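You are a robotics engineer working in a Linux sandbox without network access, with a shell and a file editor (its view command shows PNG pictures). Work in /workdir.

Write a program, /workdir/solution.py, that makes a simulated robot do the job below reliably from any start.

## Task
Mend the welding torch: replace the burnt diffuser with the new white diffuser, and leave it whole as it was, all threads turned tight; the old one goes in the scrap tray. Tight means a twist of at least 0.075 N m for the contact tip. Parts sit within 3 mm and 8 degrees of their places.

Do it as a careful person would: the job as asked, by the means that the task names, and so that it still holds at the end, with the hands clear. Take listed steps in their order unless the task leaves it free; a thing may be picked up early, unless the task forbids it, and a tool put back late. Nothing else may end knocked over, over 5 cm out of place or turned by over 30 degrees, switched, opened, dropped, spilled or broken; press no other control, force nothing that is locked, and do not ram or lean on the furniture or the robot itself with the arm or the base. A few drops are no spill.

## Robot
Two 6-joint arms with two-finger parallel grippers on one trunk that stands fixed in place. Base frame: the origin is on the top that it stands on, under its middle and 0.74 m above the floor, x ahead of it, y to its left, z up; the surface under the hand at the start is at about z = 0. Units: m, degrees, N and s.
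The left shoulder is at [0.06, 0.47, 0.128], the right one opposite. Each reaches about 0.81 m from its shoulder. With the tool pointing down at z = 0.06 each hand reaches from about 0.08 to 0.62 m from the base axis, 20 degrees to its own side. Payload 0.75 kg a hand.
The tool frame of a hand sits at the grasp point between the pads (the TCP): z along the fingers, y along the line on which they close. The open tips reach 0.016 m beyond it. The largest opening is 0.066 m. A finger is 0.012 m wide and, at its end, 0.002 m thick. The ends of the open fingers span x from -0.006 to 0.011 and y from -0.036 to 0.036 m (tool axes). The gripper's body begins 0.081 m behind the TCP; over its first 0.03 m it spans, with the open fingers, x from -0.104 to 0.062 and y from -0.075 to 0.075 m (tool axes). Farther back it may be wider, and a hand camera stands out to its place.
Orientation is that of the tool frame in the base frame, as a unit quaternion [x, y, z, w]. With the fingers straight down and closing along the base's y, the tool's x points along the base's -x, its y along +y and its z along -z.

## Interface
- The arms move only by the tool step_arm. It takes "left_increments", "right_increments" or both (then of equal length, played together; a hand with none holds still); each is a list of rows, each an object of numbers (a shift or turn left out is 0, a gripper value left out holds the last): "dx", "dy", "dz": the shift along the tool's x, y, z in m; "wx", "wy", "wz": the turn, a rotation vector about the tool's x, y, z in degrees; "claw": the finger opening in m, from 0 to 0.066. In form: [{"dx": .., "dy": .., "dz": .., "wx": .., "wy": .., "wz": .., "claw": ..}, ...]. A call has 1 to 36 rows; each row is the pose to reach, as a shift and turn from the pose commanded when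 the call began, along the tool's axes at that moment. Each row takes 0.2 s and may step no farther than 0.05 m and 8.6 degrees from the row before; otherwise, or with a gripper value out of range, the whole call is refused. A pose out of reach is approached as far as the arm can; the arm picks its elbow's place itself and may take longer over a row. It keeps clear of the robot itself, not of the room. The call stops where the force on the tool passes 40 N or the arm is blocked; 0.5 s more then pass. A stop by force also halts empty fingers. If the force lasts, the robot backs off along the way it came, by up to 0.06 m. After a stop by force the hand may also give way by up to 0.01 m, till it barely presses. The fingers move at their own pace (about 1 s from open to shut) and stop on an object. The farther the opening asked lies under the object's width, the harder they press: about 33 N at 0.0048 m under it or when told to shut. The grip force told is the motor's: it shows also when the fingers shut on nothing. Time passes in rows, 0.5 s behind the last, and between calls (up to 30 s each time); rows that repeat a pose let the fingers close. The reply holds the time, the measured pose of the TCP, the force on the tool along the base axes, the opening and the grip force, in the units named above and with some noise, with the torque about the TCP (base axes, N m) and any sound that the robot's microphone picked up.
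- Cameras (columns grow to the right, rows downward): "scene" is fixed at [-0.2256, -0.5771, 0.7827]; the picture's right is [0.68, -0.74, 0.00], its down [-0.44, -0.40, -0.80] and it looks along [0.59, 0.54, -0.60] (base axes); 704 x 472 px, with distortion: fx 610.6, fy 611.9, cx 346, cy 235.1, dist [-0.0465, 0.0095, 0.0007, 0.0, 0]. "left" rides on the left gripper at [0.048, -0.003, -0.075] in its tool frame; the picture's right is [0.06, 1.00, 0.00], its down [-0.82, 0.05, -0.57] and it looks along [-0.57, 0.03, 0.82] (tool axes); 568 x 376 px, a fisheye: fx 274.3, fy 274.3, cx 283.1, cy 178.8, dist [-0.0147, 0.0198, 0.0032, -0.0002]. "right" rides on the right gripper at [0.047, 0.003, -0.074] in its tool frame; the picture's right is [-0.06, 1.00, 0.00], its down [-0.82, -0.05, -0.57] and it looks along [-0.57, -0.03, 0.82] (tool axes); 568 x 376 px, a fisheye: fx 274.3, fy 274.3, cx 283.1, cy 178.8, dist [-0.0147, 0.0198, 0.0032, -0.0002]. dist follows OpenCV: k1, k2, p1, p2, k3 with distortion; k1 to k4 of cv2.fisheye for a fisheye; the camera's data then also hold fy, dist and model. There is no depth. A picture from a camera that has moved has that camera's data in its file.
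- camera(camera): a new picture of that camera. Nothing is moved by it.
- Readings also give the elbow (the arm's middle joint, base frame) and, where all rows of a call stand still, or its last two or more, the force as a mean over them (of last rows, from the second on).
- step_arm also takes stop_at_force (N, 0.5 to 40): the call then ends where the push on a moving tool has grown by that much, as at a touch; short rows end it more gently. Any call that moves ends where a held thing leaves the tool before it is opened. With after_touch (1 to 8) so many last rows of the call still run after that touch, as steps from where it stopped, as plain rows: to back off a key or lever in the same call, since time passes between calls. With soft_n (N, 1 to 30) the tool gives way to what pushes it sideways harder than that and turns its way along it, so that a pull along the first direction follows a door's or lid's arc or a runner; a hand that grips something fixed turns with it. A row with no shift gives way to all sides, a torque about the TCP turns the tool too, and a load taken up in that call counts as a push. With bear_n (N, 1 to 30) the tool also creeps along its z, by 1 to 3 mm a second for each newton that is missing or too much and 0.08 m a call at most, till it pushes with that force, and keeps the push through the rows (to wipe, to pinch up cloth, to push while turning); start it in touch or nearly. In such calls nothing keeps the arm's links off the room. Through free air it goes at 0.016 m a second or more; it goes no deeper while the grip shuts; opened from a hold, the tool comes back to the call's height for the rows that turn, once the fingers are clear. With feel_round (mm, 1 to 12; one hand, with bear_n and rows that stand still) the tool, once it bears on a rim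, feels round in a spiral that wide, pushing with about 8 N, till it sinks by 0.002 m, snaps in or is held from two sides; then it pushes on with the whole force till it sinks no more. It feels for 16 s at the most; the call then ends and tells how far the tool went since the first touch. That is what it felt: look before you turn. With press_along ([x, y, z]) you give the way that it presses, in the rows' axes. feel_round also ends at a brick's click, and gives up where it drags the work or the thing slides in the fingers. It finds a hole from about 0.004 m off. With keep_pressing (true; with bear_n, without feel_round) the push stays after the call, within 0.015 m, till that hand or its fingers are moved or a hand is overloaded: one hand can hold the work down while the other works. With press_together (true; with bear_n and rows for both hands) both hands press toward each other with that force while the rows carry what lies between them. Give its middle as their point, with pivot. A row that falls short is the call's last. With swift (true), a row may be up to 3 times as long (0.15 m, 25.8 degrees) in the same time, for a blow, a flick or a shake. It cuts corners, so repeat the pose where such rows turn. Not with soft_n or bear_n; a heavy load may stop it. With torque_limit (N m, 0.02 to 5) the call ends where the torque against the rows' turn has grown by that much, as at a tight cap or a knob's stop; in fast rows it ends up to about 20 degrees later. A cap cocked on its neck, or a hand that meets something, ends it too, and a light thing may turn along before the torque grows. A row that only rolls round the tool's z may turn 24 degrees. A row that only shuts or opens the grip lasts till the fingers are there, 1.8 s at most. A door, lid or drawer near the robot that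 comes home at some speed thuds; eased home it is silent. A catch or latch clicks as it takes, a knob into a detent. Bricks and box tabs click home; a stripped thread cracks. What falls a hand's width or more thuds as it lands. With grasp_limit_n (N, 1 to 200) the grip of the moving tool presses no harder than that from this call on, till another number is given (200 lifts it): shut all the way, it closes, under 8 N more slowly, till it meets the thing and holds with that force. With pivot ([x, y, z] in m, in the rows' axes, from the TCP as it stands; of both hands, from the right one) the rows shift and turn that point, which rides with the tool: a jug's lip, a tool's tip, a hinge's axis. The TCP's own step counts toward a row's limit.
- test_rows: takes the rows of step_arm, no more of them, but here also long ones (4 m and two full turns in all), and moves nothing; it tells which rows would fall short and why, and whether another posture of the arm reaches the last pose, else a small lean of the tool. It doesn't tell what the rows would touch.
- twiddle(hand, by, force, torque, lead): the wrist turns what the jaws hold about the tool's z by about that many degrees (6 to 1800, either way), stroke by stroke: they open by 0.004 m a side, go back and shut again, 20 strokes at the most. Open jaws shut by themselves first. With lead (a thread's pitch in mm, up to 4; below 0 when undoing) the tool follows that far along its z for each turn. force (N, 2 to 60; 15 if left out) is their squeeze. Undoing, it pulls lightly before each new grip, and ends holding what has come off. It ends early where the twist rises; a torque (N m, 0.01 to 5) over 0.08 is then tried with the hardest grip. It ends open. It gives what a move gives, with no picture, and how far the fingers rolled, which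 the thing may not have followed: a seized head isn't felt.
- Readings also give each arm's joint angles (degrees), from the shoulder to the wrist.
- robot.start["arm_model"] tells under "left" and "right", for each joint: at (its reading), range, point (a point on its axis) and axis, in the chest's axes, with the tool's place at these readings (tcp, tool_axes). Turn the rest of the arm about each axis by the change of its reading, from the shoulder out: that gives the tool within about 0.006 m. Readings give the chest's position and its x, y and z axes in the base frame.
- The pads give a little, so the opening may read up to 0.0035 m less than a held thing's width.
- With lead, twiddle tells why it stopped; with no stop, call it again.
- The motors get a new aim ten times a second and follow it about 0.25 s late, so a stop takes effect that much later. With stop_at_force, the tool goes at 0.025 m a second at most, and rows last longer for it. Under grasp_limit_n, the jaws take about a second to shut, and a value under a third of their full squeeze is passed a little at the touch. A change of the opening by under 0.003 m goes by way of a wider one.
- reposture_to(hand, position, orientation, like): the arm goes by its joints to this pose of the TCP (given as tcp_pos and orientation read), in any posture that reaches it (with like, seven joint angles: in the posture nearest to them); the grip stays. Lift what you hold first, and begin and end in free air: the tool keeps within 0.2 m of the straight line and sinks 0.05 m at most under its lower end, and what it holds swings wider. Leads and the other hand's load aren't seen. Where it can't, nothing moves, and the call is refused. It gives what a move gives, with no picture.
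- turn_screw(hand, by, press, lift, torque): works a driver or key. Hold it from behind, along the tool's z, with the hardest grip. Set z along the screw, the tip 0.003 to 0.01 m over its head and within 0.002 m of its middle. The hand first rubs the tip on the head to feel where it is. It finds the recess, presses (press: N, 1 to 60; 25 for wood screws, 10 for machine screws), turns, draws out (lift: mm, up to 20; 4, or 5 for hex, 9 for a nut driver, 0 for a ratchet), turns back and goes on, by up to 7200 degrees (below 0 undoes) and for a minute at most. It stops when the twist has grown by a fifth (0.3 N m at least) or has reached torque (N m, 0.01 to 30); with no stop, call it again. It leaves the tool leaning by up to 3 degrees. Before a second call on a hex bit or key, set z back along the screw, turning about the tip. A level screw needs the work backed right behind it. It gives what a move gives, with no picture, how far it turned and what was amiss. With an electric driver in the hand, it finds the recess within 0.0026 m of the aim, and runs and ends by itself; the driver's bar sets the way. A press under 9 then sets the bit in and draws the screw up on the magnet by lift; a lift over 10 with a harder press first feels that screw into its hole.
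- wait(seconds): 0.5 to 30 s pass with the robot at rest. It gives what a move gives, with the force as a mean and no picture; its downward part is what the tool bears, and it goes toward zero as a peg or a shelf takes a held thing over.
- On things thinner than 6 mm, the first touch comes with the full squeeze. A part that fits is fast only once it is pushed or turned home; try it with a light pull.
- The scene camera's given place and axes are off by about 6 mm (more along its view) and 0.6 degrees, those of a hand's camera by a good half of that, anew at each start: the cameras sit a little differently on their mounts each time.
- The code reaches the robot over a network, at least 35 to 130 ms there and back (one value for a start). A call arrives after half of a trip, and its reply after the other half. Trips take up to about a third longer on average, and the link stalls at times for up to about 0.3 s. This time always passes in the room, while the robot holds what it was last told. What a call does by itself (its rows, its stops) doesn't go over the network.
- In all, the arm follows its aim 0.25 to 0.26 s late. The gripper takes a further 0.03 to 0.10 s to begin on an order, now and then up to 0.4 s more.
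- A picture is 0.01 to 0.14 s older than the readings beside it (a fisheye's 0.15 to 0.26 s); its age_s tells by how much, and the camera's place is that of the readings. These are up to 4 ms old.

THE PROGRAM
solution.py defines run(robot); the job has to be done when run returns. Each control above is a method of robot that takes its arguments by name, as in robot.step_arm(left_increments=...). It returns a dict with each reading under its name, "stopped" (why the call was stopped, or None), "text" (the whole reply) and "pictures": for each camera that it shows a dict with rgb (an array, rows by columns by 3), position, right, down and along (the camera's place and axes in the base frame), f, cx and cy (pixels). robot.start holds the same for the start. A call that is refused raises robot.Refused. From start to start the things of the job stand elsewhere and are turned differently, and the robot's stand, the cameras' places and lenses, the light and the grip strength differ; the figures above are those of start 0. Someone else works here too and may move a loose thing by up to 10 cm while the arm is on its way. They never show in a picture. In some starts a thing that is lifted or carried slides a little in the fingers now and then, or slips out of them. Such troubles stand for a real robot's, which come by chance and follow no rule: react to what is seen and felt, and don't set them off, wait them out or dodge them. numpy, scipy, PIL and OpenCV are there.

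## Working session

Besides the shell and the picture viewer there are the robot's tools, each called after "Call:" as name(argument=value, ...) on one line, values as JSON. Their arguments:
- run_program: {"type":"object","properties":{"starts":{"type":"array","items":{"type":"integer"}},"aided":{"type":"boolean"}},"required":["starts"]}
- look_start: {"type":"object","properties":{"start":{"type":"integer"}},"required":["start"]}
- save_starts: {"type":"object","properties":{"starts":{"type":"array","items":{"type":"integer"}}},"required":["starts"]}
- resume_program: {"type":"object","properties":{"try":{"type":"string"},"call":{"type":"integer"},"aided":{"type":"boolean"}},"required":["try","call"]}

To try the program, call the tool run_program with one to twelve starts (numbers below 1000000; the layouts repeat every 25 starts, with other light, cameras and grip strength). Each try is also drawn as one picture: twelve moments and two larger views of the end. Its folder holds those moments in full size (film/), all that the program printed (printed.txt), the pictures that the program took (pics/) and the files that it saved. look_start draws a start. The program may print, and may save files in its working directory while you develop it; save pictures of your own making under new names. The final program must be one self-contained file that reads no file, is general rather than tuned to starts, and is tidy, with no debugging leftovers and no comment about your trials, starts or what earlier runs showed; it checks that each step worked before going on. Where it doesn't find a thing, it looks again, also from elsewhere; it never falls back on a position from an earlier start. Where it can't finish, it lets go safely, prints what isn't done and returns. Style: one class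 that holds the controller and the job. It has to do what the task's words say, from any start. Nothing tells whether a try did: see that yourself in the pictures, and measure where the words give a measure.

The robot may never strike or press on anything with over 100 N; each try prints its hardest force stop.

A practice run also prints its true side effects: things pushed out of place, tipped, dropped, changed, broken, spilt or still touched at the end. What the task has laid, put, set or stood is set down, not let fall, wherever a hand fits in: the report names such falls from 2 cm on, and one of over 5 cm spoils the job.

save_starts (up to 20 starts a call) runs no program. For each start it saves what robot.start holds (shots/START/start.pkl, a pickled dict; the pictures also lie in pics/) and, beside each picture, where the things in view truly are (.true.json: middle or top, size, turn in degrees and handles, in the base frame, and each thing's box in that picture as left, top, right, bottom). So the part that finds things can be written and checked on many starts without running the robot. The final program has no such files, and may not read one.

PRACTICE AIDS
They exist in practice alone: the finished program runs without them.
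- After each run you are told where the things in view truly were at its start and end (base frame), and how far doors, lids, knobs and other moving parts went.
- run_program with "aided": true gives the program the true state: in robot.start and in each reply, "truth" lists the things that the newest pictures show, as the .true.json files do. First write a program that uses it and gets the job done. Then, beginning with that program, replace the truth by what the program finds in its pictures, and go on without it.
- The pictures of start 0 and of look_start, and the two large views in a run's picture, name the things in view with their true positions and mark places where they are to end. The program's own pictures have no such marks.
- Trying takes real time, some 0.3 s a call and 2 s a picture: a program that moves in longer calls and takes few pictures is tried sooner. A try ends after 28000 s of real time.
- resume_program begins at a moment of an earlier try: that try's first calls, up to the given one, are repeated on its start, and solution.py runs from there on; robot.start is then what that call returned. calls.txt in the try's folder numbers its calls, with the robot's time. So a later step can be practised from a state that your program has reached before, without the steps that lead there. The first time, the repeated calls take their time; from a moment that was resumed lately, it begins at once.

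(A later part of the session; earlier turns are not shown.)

```bash
cd /workdir && ls . src dev runs && wc -l src/*
```

```text
.:
dev
pics
runs
shots
solution.py
src
start0
v

dev:
ba0.py
base.py
build.py
cal0.pkl
cal1.pkl
cam.py
e1.py
e2.py
e3.py
e4.py
e5.py
e6.py
e7.py
e8.py
finger.pkl
fingerba.py
fit0.py
kfit.py
kin.py
lib.py
mock.py
mont.py
side.py
t1.py

runs:
003_start0
004_start18
004_start7
004_start9
005_start0
005_start20
005_start23
005_start6
006_start20
007_start20
007_start23
007_start6
008_start20
008_start6
009_start20
010_start20
010_start6

src:
a_head.py
b_arm.py
c_vision.py
core0.py
core1.py
d_plan.py
devwrap.py
e_find.py
f_job.py
z_tail.py
  195 src/a_head.py
  253 src/b_arm.py
  211 src/c_vision.py
  201 src/core0.py
   70 src/core1.py
   98 src/d_plan.py
   90 src/devwrap.py
  179 src/e_find.py
  198 src/f_job.py
    4 src/z_tail.py
 1499 total
```

```bash
cd /workdir && cat src/a_head.py src/b_arm.py
```

```text
"""Mend a welding torch with two arms: swap its burnt diffuser for the new white one.

Places are given in the torch's frame: the origin is on the table under the torch's head, z points up
and y toward the parts rack. A part's own frame has its origin in the middle of its lower end and z
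along its axis. Every thing is modelled as a few convex pieces, which serve both to find it in the
hand cameras' pictures and to keep the hands clear of it.
"""
from itertools import chain, product
from types import SimpleNamespace

import cv2
import numpy as np
from numpy.linalg import inv, norm
from scipy.spatial import ConvexHull
from scipy.spatial.distance import cdist

UP = np.array([0.0, 0.0, 1.0])
STILL = np.eye(4)


def unit(v):
    return v / (norm(v, axis=-1, keepdims=True) + 1e-12)


def rot(vector):
    return cv2.Rodrigues(np.asarray(vector, float))[0]


def rotvec(matrix):
    return cv2.Rodrigues(np.ascontiguousarray(matrix[:3, :3]))[0].ravel()


def frame(origin=(0, 0, 0), axes=np.eye(3)):
    pose = np.eye(4)
    pose[:3, :3], pose[:3, 3] = axes, origin
    return pose


def spin(degrees, axis=2):
    return frame(axes=rot(np.radians(degrees) * np.eye(3)[axis]))


def nudge(change):
    """The pose that a rotation vector and a shift, six numbers in all, stand for."""
    return frame(change[3:6], rot(change[:3]))


def apply(pose, points):
    return np.asarray(points) @ pose[:3, :3].T + pose[:3, 3]


def gap(start, end):
    """The rotation vector and the shift that lead from one pose to another."""
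    return np.r_[rotvec(end[:3, :3] @ start[:3, :3].T), end[:3, 3] - start[:3, 3]]


def tool(place, heading, lean=0.0):
    """A tool pose whose camera faces the heading, with the fingers tipped that way from straight down."""
    return frame(place) @ spin(heading) @ spin(180 - lean, 1)


def tones(rgb):
    """Colours on a scale on which the light's tint is an offset and its brightness counts little."""
    logs = np.log(np.asarray(rgb, np.float32) + 8)
    return logs - 0.6 * logs.mean(-1, keepdims=True)


def piece(points, colour=None, solid=True):
    """A convex piece of a thing. One without a colour only hides what lies behind it."""
    points = np.array(points, float)
    planes = np.unique(ConvexHull(points).equations.round(6), axis=0) if solid else None
    return SimpleNamespace(points=points, colour=colour, planes=planes)


def block(xs, ys, zs, colour=None):
    return piece(list(product(xs, ys, zs)), colour, solid=len(zs) > 1)


def lathe(profile, colour=None, at=(0, 0), sides=24):
    """A turned piece with the given (radius, height) profile; a single pair gives a flat disc."""
    angles = np.arange(sides) * 2 * np.pi / sides
    points = [(at[0] + r * np.cos(a), at[1] + r * np.sin(a), z) for r, z in profile for a in angles]
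    return piece(points, colour, solid=len(profile) > 1)


def rod(start, end, radius):
    corners = unit(np.array([p for p in product((-1, 0, 1), repeat=3) if any(p)], float)) * radius
    return piece(np.vstack([corners + start, corners + end]))


TABLE, BLUE, SLATE, PAPER = (135, 170, 150), (80, 165, 225), (80, 82, 92), (235, 240, 238)
BLACK, HOLE, STEEL, RED = (45, 48, 50), (25, 22, 18), (205, 205, 205), (190, 45, 60)
BRASS, BRIGHT_BRASS, COPPER = (120, 115, 55), (225, 205, 115), (140, 80, 42)


def diffuser(side, end, bore):
    return [lathe([(0.01, 0), (0.01, 0.024)], side)] + [
        lathe([(r, z)], colour) for z in (0, 0.024) for r, colour in ((0.0098, end), (0.0066, bore))]


SHAPES = {
    "base": [block((-0.0448, 0.0448), (-0.11, 0.0396), (0, 0.008), BLUE),
             block((-0.0853, -0.0147), (0.0965, 0.304), (0, 0.003), SLATE),
             block((-0.0853, -0.0147), (0.11, 0.2905), (0, 0.014), SLATE),
             *[lathe([(0.0037, 0.0092)], STEEL, at) for at in product((-0.033, 0.033), (-0.0986, 0.028))],
             *[block((-0.083, -0.0694), (y - 0.0273, y + 0.0273), (0.0142,), PAPER) for y in (0.1401, 0.2003, 0.2605)],
             lathe([(0.0077, 0.0142)], PAPER, (-0.05, 0.2003)),
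             lathe([(0.0042, 0.0142)], HOLE, (-0.05, 0.2003)),
             lathe([(0.005, 0.014), (0.005, 0.025)], None, (-0.05, 0.1401), 8),
             lathe([(0.009, 0.014), (0.009, 0.025)], None, (-0.05, 0.2605), 8)],
    "torch": [piece([(x, y, z) for x in (-0.024, 0.024)
                     for y, z in ((-0.088, 0.008), (-0.088, 0.034), (-0.056, 0.034), (-0.024, 0.008))]),
              rod((0, -0.040, 0.030), (0, -0.036, 0.034), 0.0145),
              rod((0, -0.033, 0.038), (0, -0.008, 0.066), 0.010),
              rod((0, -0.008, 0.066), (0, 0, 0.082), 0.010),
              lathe([(0.0135, 0.090), (0.0135, 0.103)], BLACK),
              lathe([(0.011, 0.103), (0.011, 0.1235)], BRASS),
              lathe([(0.0104, 0.1245)], BRIGHT_BRASS),
              lathe([(0.006, 0.1245), (0.006, 0.1485)], BRASS),
              lathe([(0.0056, 0.1495)], BRIGHT_BRASS),
              lathe([(0.0045, 0.1495)], HOLE)],
    "nozzle": [lathe([(0.0135, 0), (0.0135, 0.062), (0.0102, 0.084)], (100, 115, 108)),
               lathe([(0.0115, 0)], HOLE), lathe([(0.01, 0.084)], (165, 165, 165)), lathe([(0.0079, 0.084)], HOLE)],
    "tip": [lathe([(0.003, 0), (0.003, 0.0095)], COPPER),
            lathe([(0.00866, 0.0095), (0.00866, 0.025)], COPPER, sides=6),
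            lathe([(0.006, 0.025), (0.006, 0.036), (0.0036, 0.045)], COPPER),
            lathe([(0.0034, 0.045)], (190, 110, 60))],
    "old diffuser": diffuser((48, 46, 46), (60, 58, 58), HOLE),
    "new diffuser": diffuser((185, 190, 190), (240, 242, 240), (110, 112, 112)),
    "tray": [block((-0.0515, 0.0515), (-0.0615, 0.0615), (0, 0.004), RED)] + [
        piece([(x * (0.0515 + z / 10), y * (0.0615 + z / 10), z) for x in xs for y in ys for z in (0, 0.03)], RED)
        for wall in ((-1, -0.95), (0.95, 1)) for xs, ys in ((wall, (-1, 1)), ((-1, 1), wall))],
    "leaflet": [piece([(x, y, z) for x, z in ((0, 0), (0.135, 0.265), (0.193, 0)) for y in (-0.21, 0.21)])],
}
# Points on the leaflet's face, just inside its lower edge and its sides, and the same just outside.
LEAFLET_RIM = np.array([[(0.51 * z, y, z) for y, z in [(y, 0.012 * s) for y in np.linspace(-0.2, 0.2, 30)] + [
    (side * (0.21 - 0.01 * s), z) for side in (-1, 1) for z in np.linspace(0.01, 0.13, 8)]] for s in (1, -1)])

NOZZLE, TIP, OLD, NEW = "nozzle", "tip", "old diffuser", "new diffuser"
# Each part's size; where on its axis it is gripped, by which point of the pads; and on the torch the
# height of its seat and the height at which its lower end first meets anything.
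PARTS = {
    NOZZLE: SimpleNamespace(width=0.027, length=0.084, hold=0.048, pad=(0.001, 0, 0.004), seat=0.103, entry=0.185),
    TIP: SimpleNamespace(width=0.015, length=0.045, hold=0.024, pad=(0.0, 0, 0.008), seat=0.140, entry=0.1495),
    OLD: SimpleNamespace(width=0.020, length=0.024, hold=0.0145, pad=(0.002, 0, 0.008), seat=0.125, entry=0.1495),
    NEW: SimpleNamespace(width=0.020, length=0.024, hold=0.0145, pad=(0.002, 0, 0.008), seat=0.125, entry=0.1495),
}
SEATS = {name: frame((0, 0, part.seat)) for name, part in PARTS.items()}
STEM_TOP = 0.1495
TIP_HOLE = frame((-0.05, 0.2003, 0.0045))  # the tip's place in the rack
PITCH, THREAD = 0.00125, 0.0054  # of the tip's thread, and how deep it goes in
SPARE = 0.016  # by how much the jaws open wider than a part
LEANS = (0, 15, -15, 25, -25, 33, -33, -40, 42, 50)  # angles between the fingers and a held part's axis

# The hand, in the tool's frame. A finger's y counts outward from its pad.
FINGER = np.array([[(x, y, z) for x in xs for y in ys] for z, xs, ys in (
    (0.016, (-0.002, 0.008), (0, 0.003)), (-0.026, (-0.018, 0.017), (0.002, 0.021)),
    (-0.065, (-0.029, 0.026), (0.004, 0.032)))])
HAND_BOXES = (((-0.024, 0.024), (-0.075, 0.075), (-0.105, -0.075)), ((-0.062, 0.062), (-0.03, 0.03), (-0.135, -0.081)),
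              ((-0.104, -0.06), (-0.027, 0.027), (-0.11, -0.081)), ((-0.115, -0.06), (-0.027, 0.027), (-0.14, -0.09)))
FINGER_EDGES = np.array([[(-0.0208, 0.0052, -0.0358), (-0.002, -0.0001, 0.016)],
                         [(-0.002, -0.0001, 0.016), (0.0076, 0, 0.016)],
                         [(0.0083, 0.003, 0.0136), (0.0162, 0.0202, -0.0258)]])
FINGER_POINTS = np.vstack([a + (b - a) * t for a, b in zip(FINGER, FINGER[1:]) for t in np.linspace(0, 1, 7)])
FINGER_POINTS = np.vstack([FINGER_POINTS, (FINGER_POINTS[1::4] + FINGER_POINTS[3::4]) / 2])
HAND_POINTS = np.array([p for box in HAND_BOXES for p in product(
    *[np.linspace(a, b, 2 + int((b - a) / 0.016)) for a, b in box])
    if any(np.isclose(c, ends).any() for c, ends in zip(p, box))])

JOINTS = [0, 1, 3, 4, 5, 6]  # the moving ones among the seven that are read
# How far a joint's command must lie below (first row) or above it before friction lets it move.
STICTION = np.radians([[-0.14, -1.75, -0.75, -0.05, -0.18, -0.1], [0.14, -0.25, -0.1, 0.05, 0.18, 0.1]])


class TorchRepair:
    """The controller of both arms and the job. A step that fails raises RuntimeError."""

    def __init__(self, robot):
        self.robot = robot
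        self.now = robot.start
        self.random = np.random.default_rng(0)
        self.arms = [self.describe_arm(name) for name in ("left", "right")]
        self.places = {}  # the known things that no hand holds
        self.seated = set()  # the parts that are home on the torch
        self.last_seen = {}
        self.turner = self.helper = None  # the arm that screws the tip, and the other
        self.tight = self.inspected = False

    def note(self, *words):
        pass


    def mark(self, tag):
        pass

    # ---- Arms ----

    def describe_arm(self, name):
        start = self.robot.start
        model, chest = start["arm_model"][name], np.array(start["chest position"])
        arm = SimpleNamespace(
            name=name, at=np.radians(model["at"])[JOINTS], limits=np.radians(model["range"])[JOINTS],
            points=np.array(model["point"])[JOINTS] + chest, axes=unit(np.array(model["axis"], float)[JOINTS]),
            tool=frame(np.array(model["tcp"]) + chest, rot(rotvec(np.array(model["tool_axes"]).T))),
            base=STILL, part=None, grasp=None, resting=False)
        # The estimated errors: six joint offsets, the camera's turn and shift on its mount, the base's shift.
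        arm.error = np.zeros(15)
        arm.covariance = np.diag(np.r_[np.radians([3, 1.5, 1.5, 2.5, 2, 2]), [0.006] * 3, 0.002, 0.002, 0.004,
                                       0.05, 0.05, 0.003] ** 2)
        picture = start["pictures"][name]
        axes = np.array([picture["right"], picture["down"], picture["along"]]).T
        arm.aim = self.reading(arm)
        arm.mount = inv(arm.aim) @ frame(picture["position"], rot(rotvec(axes)))
        arm.seen_at = self.joints(arm)
        return arm

    def other(self, arm):
        return self.arms[arm is self.arms[0]]

    def reading(self, arm):
        *vector, scalar = self.now[arm.name + "_orientation"]
        turn = unit(np.array(vector, float)) * 2 * np.arctan2(norm(vector), scalar)
        return frame(self.now[arm.name + "_tcp_pos"], rot(turn))

    def opening(self, arm):
        return self.now[arm.name + "_grip_width"]

    @staticmethod
    def forward(arm, q):
        """The tool's pose, its Jacobian and the joints' places in the robot's frame."""
        pose, points, axes = np.eye(4), np.empty((6, 3)), np.empty((6, 3))
        for i, (point, axis, angle) in enumerate(zip(arm.points, arm.axes, q - arm.at)):
            points[i], axes[i], turn = apply(pose, point), pose[:3, :3] @ axis, rot(axis * angle)
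            pose = pose @ frame(point - turn @ point, turn)
        pose = pose @ arm.tool
        return pose, np.vstack([axes.T, np.cross(axes, pose[:3, 3] - points).T]), points

    def joints(self, arm):
        """The joint angles, sharpened by the finer reading of the tool's position."""
        q = np.radians(self.now[arm.name + "_joint angles"])[JOINTS]
        pose, jacobian, _ = self.forward(arm, q)
        weights = np.repeat([1.0, 20.0], 3)
        slope = jacobian * weights[:, None]
        return q + np.linalg.solve(slope.T @ slope + 4 * np.eye(6), slope.T @ (weights * gap(pose, self.reading(arm))))

    def command(self, arm):
        """The joint angles that the arm was last told to take."""
        q = self.joints(arm)
        for _ in range(4):
            pose, jacobian, _ = self.forward(arm, q)
            q = q + np.linalg.solve(jacobian.T @ jacobian + 1e-6 * np.eye(6), jacobian.T @ gap(pose, arm.aim))
        return q

    def pose(self, arm, q=None, error=None):
        """Where the tool truly is in the torch's frame."""
        q, error = self.joints(arm) if q is None else q, arm.error if error is None else error
        return frame(error[12:]) @ arm.base @ self.forward(arm, q + error[:6])[0]

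    @staticmethod
    def mount(arm, error=None):
        return arm.mount @ nudge((arm.error if error is None else error)[6:12])

    def camera(self, arm, q=None, error=None):
        return self.pose(arm, q, error) @ self.mount(arm, error)

    @staticmethod
    def shoulder(arm):
        return apply(arm.base, arm.points[1]) + arm.error[12:]

    def solve(self, arm, pose, q=None):
        """Joint angles that put the tool at a pose, the nearest to q if given; None if it's out of reach."""
        goal = inv(frame(arm.error[12:]) @ arm.base) @ pose
        wrist = apply(goal, (0, 0, -0.2)) - arm.points[1]
        if norm(wrist) > 0.605:
            return None
        if q is None:
            azimuth = np.arctan2(wrist[1], wrist[0])
            roll = np.arctan2(-goal[0, 1], goal[1, 1]) - azimuth
            q = np.array([-azimuth, 0.3, 1.1, 0, 1.2, (roll + np.pi) % (2 * np.pi) - np.pi])
        weights = np.repeat([0.2, 1.0], 3)
        for _ in range(25):
            at, jacobian, _ = self.forward(arm, q + arm.error[:6])
            miss, slope = weights * gap(at, goal), jacobian * weights[:, None]
            if norm(miss) < 2e-5:
                inside = (q > arm.limits[:, 0] + 0.1) & (q < arm.limits[:, 1] - 0.1)
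                return q if inside.all() and q[2] > 0.33 and q[4] > 0.3 else None
            change = np.linalg.solve(slope.T @ slope + 1e-5 * np.eye(6), slope.T @ miss)
            q = q + change * min(1, 0.5 / np.abs(change).max())
        return None

    # ---- Moving ----

    def play(self, arm, commands, claw=None, **options):
        """Takes the arm's command through the given joint angles. Tells whether it wasn't stopped."""
        poses, last = [], self.command(arm)
        for q in commands:
            for count in range(1, 200):
                steps = [self.forward(arm, q)[0] for q in np.linspace(last, q, count + 1)]
                gaps = np.array([gap(a, b) for a, b in zip(steps, steps[1:])])
                if norm(gaps[:, :3], axis=1).max() < np.radians(8) and norm(gaps[:, 3:], axis=1).max() < 0.04:
                    break
            poses, last = poses + steps[1:], q
        for first in range(0, len(poses), 36):
            rows = []
            for pose in poses[first:first + 36]:
                change = inv(arm.aim) @ pose
                values = np.r_[change[:3, 3], np.degrees(rotvec(change))].tolist()
                rows.append(dict(zip(("dx", "dy", "dz", "wx", "wy", "wz"), values), **({"claw": claw} if claw else {})))
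            self.now = self.robot.step_arm(**{arm.name + "_increments": rows}, **options)
            arm.aim = pose
            if self.now["stopped"] or "short" in self.now["text"]:
                self.resume(arm)
                return False
        return True

    def resume(self, arm):
        """After a stop, makes the place where the arm stands its command."""
        pose = self.reading(arm)
        turn = rotvec(pose)
        self.now = self.robot.reposture_to(
            hand=arm.name, position=pose[:3, 3].tolist(), like=self.now[arm.name + "_joint angles"],
            orientation=np.r_[unit(turn) * np.sin(norm(turn) / 2), np.cos(norm(turn) / 2)].tolist())
        arm.aim = pose

    def jaws(self, arm, claw, **options):
        self.now = self.robot.step_arm(**{arm.name + "_increments": [{"claw": claw}]}, **options)

    def roll(self, arm, degrees, pace=23, **options):
        """Rolls the hand, counterclockwise from above for degrees over 0. Tells whether it wasn't stopped."""
        calls = int(np.ceil(abs(degrees) / min(120, 36 * pace)))
        for _ in range(calls):
            angles = np.linspace(0, -degrees / calls, 1 + int(np.ceil(abs(degrees) / calls / pace)))[1:]
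            self.now = self.robot.step_arm(**{arm.name + "_increments": [{"wz": a} for a in angles.tolist()]}, **options)
            arm.aim = arm.aim @ spin(angles[-1])
            if self.now["stopped"]:
                self.resume(arm)
                return False
        return True

    def check_hold(self, arm):
        name = arm.part
        if name and self.opening(arm) < PARTS[name].width - 0.006:
            self.last_seen[name], arm.part = self.pose(arm)[:3, 3] * [1, 1, 0], None
            raise RuntimeError("the %s slipped out of the fingers" % name)

    def relax(self, arm):
        """Takes away any push or pull without moving the arm."""
        q = self.joints(arm)
        self.play(arm, [q + STICTION.mean(0)])

    def steer(self, arm, goal, point=(0, 0, 0)):
        """One short move that takes a point of the tool toward its place at the goal pose.

        A joint that has to turn back ends up less exactly, so it is left alone unless it is needed."""
        q = self.joints(arm)
        tension, pose = self.command(arm) - q, self.pose(arm, q)
        weights = np.array([0.05, 0.05, 0.02, 1, 1, 0.5])
        miss = weights * gap(pose @ frame(point), goal @ frame(point))
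        slope = np.array([weights * gap(pose @ frame(point), self.pose(arm, q + 1e-4 * e) @ frame(point)) / 1e-4
                          for e in np.eye(6)]).T
        best = None
        for moving in product((0, 1), repeat=6):
            change = np.linalg.lstsq(slope * moving, miss, rcond=None)[0] * moving
            needed = np.where(change > 0, np.maximum(tension, STICTION[1]), np.minimum(tension, STICTION[0]))
            doubt = (0.0004 + 0.25 * np.abs(needed - tension) ** 0.5 * 0.07) * moving
            cost = norm(slope @ change - miss) ** 2 + norm(slope * doubt) ** 2
            if best is None or cost < best[0]:
                best = cost, q + change + np.where(moving, needed, np.clip(tension, *STICTION))
        if not self.play(arm, [best[1]]):
            raise RuntimeError("the %s arm was stopped" % arm.name)
        self.check_hold(arm)

    def settle(self, arm, goal, point=(0, 0, 0), within=0.0005):
        for _ in range(7):
            miss = gap(self.pose(arm) @ frame(point), goal @ frame(point))
            self.note("   settle", np.degrees(miss[:3]).round(2), (miss[3:] * 1e3).round(2))
            if norm(miss[3:5]) < within and abs(miss[5]) < 0.002 and norm(miss[:2]) < 0.02:
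                return
            self.steer(arm, goal, point)

    def feed(self, arm, goal, way, step, point=(0, 0, 0), guided=False, lag=0.008):
        """Moves the tool along a direction, step by step, till it is level with the goal pose or has
        fallen behind its command by lag. Gives the distance left. A guided tool isn't steered sideways."""
        behind = 0.0
        for _ in range(80):
            pose = self.pose(arm)
            left = (apply(goal, point) - apply(pose, point)) @ way
            if left < 0.001 or behind > lag:
                break
            stride = min(step, left)
            self.steer(arm, frame(way * stride) @ pose if guided else frame(way * (stride - left)) @ goal, point)
            went = (apply(self.pose(arm), point) - apply(pose, point)) @ way
            behind = max(0.0, behind + stride - 1.5 * went)
            self.note("   feed", (np.array([stride, went, left - went, behind]) * 1e3).round(1),
                      (gap(self.pose(arm) @ frame(point), goal @ frame(point))[3:5] * 1e3).round(1),
                      self.now[arm.name + "_wrist_force"])
        return left

    def ladder(self, arm, q, width):
        """Joint angles that draw the hand up from q rung by rung, and in toward the shoulder where it must."""
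        rungs = [q]
        for _ in range(8):
            pose = self.pose(arm, rungs[-1])
            inward = unit((self.shoulder(arm) - pose[:3, 3]) * [1, 1, 0])
            options = [self.solve(arm, frame(UP * up + inward * back) @ pose, rungs[-1])
                       for up, back in ((0.04, 0), (0.04, 0.025), (0.02, 0.045), (0.04, -0.025))]
            options = [q for q in options if q is not None]
            if options and pose[2, 3] < 0.33:
                rungs.append(max(options, key=lambda q: min(1.3, self.clearance(arm, q, width, passing=True))))
        return rungs

    def travel(self, arm, goal, claw=None):
        """Goes to the given joint angles, drawing the arm up on the way as far as the things need."""
        def clear(a, b):
            count = 2 + int(np.abs((b - a) * [1, 1, 1, 0.5, 0.5, 0.3]).max() / 0.025)
            return all(self.clearance(arm, q, width, passing=True) >= enough for q in self.random.permutation(np.linspace(a, b, count)))

        start, width = self.joints(arm), max(self.opening(arm), claw or 0)
        enough = 0.85 * min([1.0] + [self.clearance(arm, q, width, passing=True) for q in (start, goal)])
        ups, downs = (self.ladder(arm, q, width) for q in (start, goal))
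        for i, j in sorted(product(range(len(ups)), range(len(downs))), key=sum):
            path = ups[:i + 1] + downs[j::-1]
            if clear(ups[i], downs[j]) and all(map(clear, path, path[1:])):
                break
        else:
            raise RuntimeError("no clear way for the %s arm" % arm.name)
        commands, tension = [], np.clip(self.command(arm) - start, *STICTION)
        for a, b in zip(path, path[1:]):
            if np.abs(b - a).max() > 0.002:
                tension = np.where(np.abs(b - a) < 0.002, tension, np.where(b > a, STICTION[1], STICTION[0]))
                commands += [a + tension] * (not commands) + [b + tension]
        self.note("travel", arm.name, i, j, round(enough, 2), np.degrees(goal).round())
        if not self.play(arm, commands, claw):
            raise RuntimeError("the %s arm was stopped on its way" % arm.name)
        self.check_hold(arm)

    def rest(self, arm):
        """Takes a hand out of the other's way, to its own side of the table."""
        if not arm.resting:
            place = apply(arm.base, (0.24, np.sign(arm.points[1][1]) * 0.5, 0.26)) + arm.error[12:]
            self.travel(arm, self.solve(arm, tool(place, np.degrees(rotvec(arm.base)[2]))))
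            arm.resting = True

    def go(self, arm, goal, claw=None):
        """Travels once the other arm is out of the way."""
        self.rest(self.other(arm))
        arm.resting = False
        self.travel(arm, goal, claw)
```

```bash
cd /workdir && cat src/c_vision.py src/d_plan.py
```

```text
    # ---- Seeing ----

    @staticmethod
    def project(picture, points):
        """Where points given in a hand camera's frame show in its fisheye picture."""
        k = picture["dist"]
        off_axis = np.hypot(points[..., 0], points[..., 1]) + 1e-12
        angle = np.arctan2(off_axis, points[..., 2])
        square = np.minimum(angle ** 2, 2.0)
        scale = angle * (1 + square * (k[0] + square * (k[1] + square * (k[2] + square * k[3])))) / off_axis
        return points[..., :2] * scale[..., None] * [picture["f"], picture["fy"]] + [picture["cx"], picture["cy"]]

    @staticmethod
    def sample(image, pixels):
        flat = pixels.reshape(len(pixels), -1, 2).astype(np.float32)
        values = cv2.remap(image, flat, None, cv2.INTER_LINEAR, borderMode=cv2.BORDER_REPLICATE)
        return values.reshape(pixels.shape[:-1] + image.shape[2:])

    def develop(self, arm, picture):
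        """Adds to a picture a smoothed copy and a mask of what the fingers and the lens's rim hide."""
        picture = dict(picture, smooth=cv2.GaussianBlur(picture["rgb"].astype(np.float32), (0, 0), 0.6))
        rows, columns = np.indices(picture["rgb"].shape[:2])
        hidden = np.uint8((np.hypot(columns - picture["cx"], rows - picture["cy"]) > 290) | (rows > 350))
        half = self.now[arm.name + "_grip_width"] / 2
        for side in (-1, 1):
            points = apply(inv(self.mount(arm)), (FINGER.reshape(-1, 3) + [0, half, 0]) * [1, side, 1])
            cv2.fillConvexPoly(hidden, cv2.convexHull(np.int32(self.project(picture, points).round())), 1)
        picture["hidden"] = cv2.dilate(hidden, np.ones((5, 5), np.uint8)) > 0
        return picture

    @staticmethod
    def silhouette(points, eye):
        """Evenly spaced points round a convex piece's outline as seen from the eye."""
        ahead = unit(unit(points - eye).mean(0))
        across = unit(np.cross(ahead, [0.3, 0.8, 0.1]))
        flat = (points - eye) @ np.c_[across, np.cross(ahead, across)]
        flat /= np.maximum((points - eye) @ ahead, 1e-3)[:, None]
        corners = cv2.convexHull(np.float32(flat), returnPoints=False)[:, 0]
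        loop = points[np.r_[corners, corners[0]]]
        along = np.r_[0, np.cumsum(norm(np.diff(unit(loop - eye), axis=0), axis=1))]
        steps = np.linspace(0, along[-1], max(20, int(along[-1] / 0.014)), endpoint=False)
        return np.array([np.interp(steps, along, loop[:, i]) for i in range(3)]).T

    def draw(self, picture, things):
        """Paints the things, given as {name: pose in the camera's frame} from back to front.

        Gives an image of piece numbers (0 is the table) and the pieces with their outlines."""
        numbers = np.zeros(picture["hidden"].shape, np.uint8)
        drawn = [SimpleNamespace(name="table", colour=TABLE)]
        for name, pose in things.items():
            eye = inv(pose)[:3, 3]
            for part in sorted(SHAPES[name], key=lambda p: -round(np.abs(p.points[:, 2] - eye[2]).min(), 5)
                               * (not p.points[:, 2].min() < eye[2] < p.points[:, 2].max())):
                points = self.silhouette(part.points, eye)
                seen = apply(pose, points)
                if unit(seen.mean(0))[2] > 0:
                    pixels = self.project(picture, seen)
                    cv2.fillPoly(numbers, [np.int32((pixels * 16).round())], len(drawn), shift=4)
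                    drawn.append(SimpleNamespace(name=name, colour=part.colour, points=points, pixels=pixels))
        return numbers, drawn

    def expected_edges(self, picture, things, wanted):
        """The outline points that should show of the wanted things, given as {name: pose to list it at}.

        Each row holds a point, the way out in the picture, the colour step, and the piece's width."""
        numbers, drawn = self.draw(picture, things)
        colours = np.array([d.colour or [np.nan] * 3 for d in drawn], float)
        size = np.array(numbers.shape[::-1])
        edges = [np.zeros((0, 9))]
        for number, d in enumerate(drawn):
            if d.name not in wanted or d.colour is None:
                continue
            along = np.roll(d.pixels, -1, 0) - np.roll(d.pixels, 1, 0)
            outward = unit(along[:, ::-1] * [1, -1])
            inner, outer = (tuple(np.clip((d.pixels + outward * s).round(), 0, size - 1).astype(int).T[::-1])
                            for s in (-1.0, 1.6))
            step = colours[number] - colours[numbers[outer]]
            step -= 0.6 * step.mean(1, keepdims=True)
            shows = (numbers[inner] == number) & (numbers[outer] < number) & (norm(step, axis=1) > 20)
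            shows &= ~picture["hidden"][outer] & (d.pixels > 3).all(1) & (d.pixels < size - 4).all(1)
            width = 8 * cv2.contourArea(np.float32(d.pixels)) / norm(along, axis=1).sum()
            edges.append(np.c_[apply(wanted[d.name], d.points), outward, unit(step), np.full(len(step), width)][shows])
        return np.vstack(edges)

    def fit(self, picture, edges_at, view, spread):
        """Finds the change x, of covariance `spread`, at which the expected edges meet the picture's.

        view(x) takes the edges' points into the camera's frame and edges_at(x) lists the edges.
        Gives x, its covariance, and how many edges were found and expected."""
        def pixels(x, edges):
            return self.project(picture, apply(view(x), edges[:, :3]))

        def slopes(x, edges):
            at = pixels(x, edges)
            return at, np.stack([(pixels(x + 1e-5 * e, edges) - at) / 1e-5 for e in np.eye(len(x))], -1)

        def tone(at, edges):
            return np.einsum("e...c,ec->e...", self.sample(picture["smooth"], at), edges[:, 5:8])

        x, prior, root = np.zeros(len(spread)), inv(spread), np.linalg.cholesky(spread)
        for scale, apart in ((1.3, 3.0), (0.3, 1.5)):
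            edges = edges_at(x)
            if len(edges) < 12:
                return x, spread, 0, len(edges)
            edges = edges[::1 + len(edges) // 250]
            at, slope = slopes(x, edges)
            tries = np.vstack([0 * x, self.random.normal(size=(3000, len(x))) @ root.T * scale])
            moved, out = at[:, None] + (slope @ tries.T).transpose(0, 2, 1), edges[:, None, 3:5] * apart
            score = np.clip(tone(moved - out, edges) - tone(moved + out, edges), 0, 30).mean(0)
            x = x + tries[np.argmax(score - 0.1 * ((x + tries) @ prior * (x + tries)).sum(1))]
        for reach in (7, 5, 3, 2, 2):
            edges = edges_at(x)
            edges = edges[edges[:, 8] > reach]
            if len(edges) < 12:
                return x, spread, 0, len(edges)
            at, slope = slopes(x, edges)
            slope = np.einsum("eix,ei->ex", slope, edges[:, 3:5])
            offsets = np.arange(-reach - 1, reach + 1.1, 0.5)
            profile = tone(at[:, None] + edges[:, None, 3:5] * offsets[:, None], edges)
            fall = profile[:, :-2] - profile[:, 2:]
            crests = fall[:, 1:-1] * (fall[:, 1:-1] >= np.maximum(fall[:, :-2], fall[:, 2:]))
            peak = np.argmax(crests * np.exp(-0.5 * (offsets[2:-2] / reach) ** 2), 1)
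            before, best, after = (fall[np.arange(len(edges)), peak + i] for i in range(3))
            found = (best > 4) & (best >= before) & (best >= after)
            miss = offsets[2 + peak] + 0.25 * (before - after) / np.minimum(before - 2 * best + after, -1e-6)
            change = 0 * x
            for width in (1.0, 0.6, 0.4, 0.3, 0.3):
                weight = found / (1 + ((slope @ change - miss) / (width * reach)) ** 2) ** 1.5 / (0.5 * reach) ** 2
                information = prior + (slope.T * weight) @ slope
                change = np.linalg.solve(information, (slope.T * weight) @ miss - prior @ x)
            x = x + change
        self.last = (edges, miss - slope @ change, found)
        return x, inv(information), int((found & (np.abs(slope @ change - miss) < 1)).sum()), len(edges)

    def in_view(self, camera, **supposed):
        """The known things' poses in a camera's frame, from back to front."""
        places = dict(self.places, **{arm.part: self.pose(arm) @ arm.grasp for arm in self.arms if arm.part})
        places.update(supposed)
        depth = {"leaflet": -3, "tray": -2, "base": -1, "torch": 0.1}
        shown = [name for name in places if places[name] is not None]
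        shown.sort(key=lambda name: depth.get(name) or apply(places[name], UP * PARTS[name].length)[2])
        return {name: inv(camera) @ places[name] for name in shown}

    @staticmethod
    def correct(arm, slope, change, left):
        """Updates an arm's error estimate from what was learnt about some functions of it."""
        spread = slope @ arm.covariance @ slope.T
        gain = arm.covariance @ slope.T @ inv(spread)
        arm.error, arm.covariance = arm.error + gain @ change, arm.covariance - gain @ (spread - left) @ gain.T

    def calibrate(self, arm, picture):
        """Finds from the fingers' outlines how the camera sits on the hand."""
        def view(x):
            return inv(self.mount(arm, arm.error + slope.T @ x))

        def edges_at(x):
            edges = []
            for side in (-1, 1):
                ends = (FINGER_EDGES + [0, self.opening(arm) / 2, 0]) * [1, side, 1]
                middle = self.project(picture, apply(view(x), ends.mean((0, 1))))
                for (start, end), count in zip(ends, (22, 8, 18)):
                    points = np.linspace(start, end, count)
                    pixels = self.project(picture, apply(view(x), points))
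                    outward = unit(np.gradient(pixels, axis=0)[:, ::-1] * [1, -1])
                    outward *= np.sign(((pixels - middle) * outward).sum())
                    edges.append(np.c_[points, outward, np.full((count, 4), [-0.58, -0.58, -0.58, 20])][1:-1])
            return np.vstack(edges)

        slope = np.eye(15)[6:12]
        x, left, found, expected = self.fit(picture, edges_at, view, slope @ arm.covariance @ slope.T)
        self.note("calibrate", arm.name, found, expected, np.degrees(x[:3]).round(2), (x[3:] * 1e3).round(1))
        if found > 0.6 * expected:
            self.correct(arm, slope, x, left)
        return found > 0.6 * expected

    def camera_slope(self, arm):
        """How the camera's pose, in its own frame, changes with the arm's errors."""
        q = self.joints(arm)
        changes = [inv(self.camera(arm, q)) @ self.camera(arm, q, arm.error + 1e-4 * e) for e in np.eye(15)]
        return np.array([np.r_[rotvec(change), change[:3, 3]] / 1e-4 for change in changes]).T

    def refine(self, arm, picture):
        """Corrects the arm's error estimate from the way that the fixture shows in its camera."""
        camera, slope = self.camera(arm), self.camera_slope(arm)
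        fixed = ["base", "torch"] + [name for name in (NOZZLE, TIP) if name in self.seated]

        def edges_at(x):
            seen_from = camera @ nudge(x)
            held = {arm.part: seen_from @ inv(self.mount(arm)) @ arm.grasp} if arm.part else {}
            return self.expected_edges(picture, self.in_view(seen_from, **held), {n: self.places[n] for n in fixed})

        x, left, found, expected = self.fit(
            picture, edges_at, lambda x: inv(camera @ nudge(x)), slope @ arm.covariance @ slope.T)
        self.note("refine", arm.name, found, expected, np.degrees(x[:3]).round(2), (x[3:] * 1e3).round(1))
        if found >= max(25, 0.6 * expected):
            self.correct(arm, slope, x, left)
        return found >= max(25, 0.6 * expected)

    def locate(self, picture, name, place, about, doubt):
        """Fits a part's outline near a supposed place, letting it turn and shift in the frame `about` by
        the six standard deviations in doubt. Gives the place and the share of its outline that was found."""
        def moved(x):
            return about @ nudge(x) @ inv(about) @ place

        def edges_at(x):
            return self.expected_edges(picture, self.in_view(picture["camera"], **{name: moved(x)}), {name: STILL})

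        x, _, found, expected = self.fit(
            picture, edges_at, lambda x: inv(picture["camera"]) @ moved(x), np.diag(np.square(doubt) + 1e-10))
        self.note("locate", name, found, expected, np.degrees(x[:3]).round(1), (x[3:] * 1e3).round(1))
        return moved(x), found / (expected + 5)
    # ---- Planning ----

    def distances(self, points, ignore=(), only=SHAPES):
        """How far each point is, at least, from the nearest known thing."""
        nearest = np.full(len(points), np.inf)
        for name, place in self.places.items():
            if name in only and name not in ignore:
                local = apply(inv(place), points)
                for part in SHAPES[name]:
                    if part.planes is not None:
                        nearest = np.minimum(nearest, (part.planes[:, :3] @ local.T + part.planes[:, 3:]).max(0))
        return nearest

    def body(self, arm, q, opening):
        """Points of the hand and the forearm, each with its radius and the room that it should have."""
        pose, _, joints = self.forward(arm, q + arm.error[:6])
        fingers = FINGER_POINTS + [0, opening / 2, 0]
        hand = np.vstack([fingers, fingers * [1, -1, 1], HAND_POINTS])
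        links = np.vstack([np.linspace(joints[2], joints[4], 12), np.linspace(joints[4], apply(pose, (0, 0, -0.14)), 4)])
        points = apply(frame(arm.error[12:]) @ arm.base, np.vstack([apply(pose, hand), links]))
        room = np.r_[np.interp(-hand[:, 2], [-0.016, 0.03, 0.08], [0.0025, 0.006, 0.013]), [0.02] * len(links)]
        return points, np.r_[np.zeros(len(hand)), [0.04] * len(links)], room

    def clearance(self, arm, q, opening, ignore=(), passing=False):
        """The smallest ratio of room had to room wanted. A passing hand wants more, also for what it holds."""
        points, radii, room = self.body(arm, q, opening)
        if passing and arm.part:
            held = apply(self.pose(arm, q) @ arm.grasp, SHAPES[arm.part][0].points[::3])
            points, radii, room = np.vstack([points, held]), np.r_[radii, 0 * held[:, 0]], np.r_[room, 0 * held[:, 0]]
        ratio = ((np.minimum(self.distances(points, ignore), points[:, 2]) - radii) / (room + 0.012 * passing)).min()
        if passing:
            other = self.other(arm)
            there, thick, _ = self.body(other, self.joints(other), self.opening(other))
            ratio = min(ratio, (cdist(points[::3], there[::3]) - radii[::3, None] - thick[::3]).min() / 0.04)
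        return ratio

    @staticmethod
    def grasp_for(name, lean):
        """A part's pose in the tool's frame when it is gripped with the fingers leaning to its axis."""
        return frame(PARTS[name].pad) @ inv(tool((0, 0, PARTS[name].hold), 0, lean))

    def on_torch(self, place):
        return norm(place[:2, 3]) < 0.008 and place[2, 3] > 0.09

    def access(self, arm, name, place, grasp, roll=0.0):
        """The best way for an arm to take a part from a place or to put it there, or None.

        Gives its cost, the place turned to suit, and the direction and length of the way out."""
        part, standing = PARTS[name], place[2, 2] > 0.9
        ignore = [name] + [n for n in PARTS if self.on_torch(place) and n in self.seated]
        turns = [spin(angle) for angle in (range(0, 360, 60 if name == TIP else 15) if standing else (0, 180))]
        if name in (OLD, NEW) and not standing:
            turns += [frame((0, 0, part.length)) @ spin(180, 1) @ turn for turn in turns]
        options = []
        for turned in (place @ turn for turn in turns):
            pose = turned @ inv(grasp)
            q = self.solve(arm, pose) if pose[2, 2] < -0.5 else None
            if q is not None:
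                options.append((0.3 * abs(q[3]) + 0.05 * (q[5] - roll) ** 2 + max(0, 0.6 - q[2]) + max(0, 0.6 - q[4]), turned, q))
        best = None
        for cost, turned, q in sorted(options, key=lambda option: option[0]):
            if best and cost > best.cost:
                break
            pose = turned @ inv(grasp)
            top = part.length - part.hold + 0.024 if standing else 0.035
            out = max(top, part.entry - place[2, 3] + 0.014) if self.on_torch(place) else top
            ways = [UP] if self.on_torch(place) or arm.part else [UP, unit(UP - 2 * pose[:3, 2]), -pose[:3, 2]]
            for way in ways:
                path = [self.solve(arm, frame(way * t * out / way[2]) @ pose, q) for t in (0, 0.33, 0.67, 1)]
                if all(p is not None for p in path):
                    room = min(self.clearance(arm, p, part.width + SPARE, ignore) for p in path)
                    total = cost + 3 * max(0, 1.2 - room) + 0.1 * (way is not UP)
                    if room > 0.4 and (best is None or total < best.cost):
                        best = SimpleNamespace(cost=total, place=turned, way=way, out=out / way[2], hover=path[-1], room=room)
                    if room > 1.2:
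                        break
        return best

    def plan(self, arms, name, source, goal):
        """The arm and the grasp that best take a part from one place to another, or None."""
        best = None
        for lean, arm in product(LEANS, arms):
            cost, grasp = abs(lean) / 60, self.grasp_for(name, lean)
            for place in (goal, source):
                access = (best is None or cost < best.cost) and self.access(arm, name, place, grasp)
                cost += access.cost if access else np.inf
            if cost < (best.cost if best else np.inf):
                best = SimpleNamespace(cost=cost, arm=arm, grasp=grasp, lean=lean)
        return best

    def free_spots(self, name, near):
        """Places on the table with room all round for a part to stand, the nearest to a point first."""
        spots = apply(self.arms[0].base, [(x, y, 0.01) for x in np.arange(0.13, 0.46, 0.03) for y in np.arange(-0.36, 0.37, 0.03)])
        room = np.minimum(self.distances(spots, [name]), norm(spots[:, :2], axis=1) - 0.05)
        room = np.min([room] + [norm((spots - self.shoulder(arm))[:, :2], axis=1) - 0.16 for arm in self.arms], axis=0)
        order = np.argsort(norm((spots - near)[:, :2], axis=1) - 2 * np.minimum(room, 0.08))
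        return [frame(spots[i] * [1, 1, 0]) for i in order if room[i] > 0.045]
```

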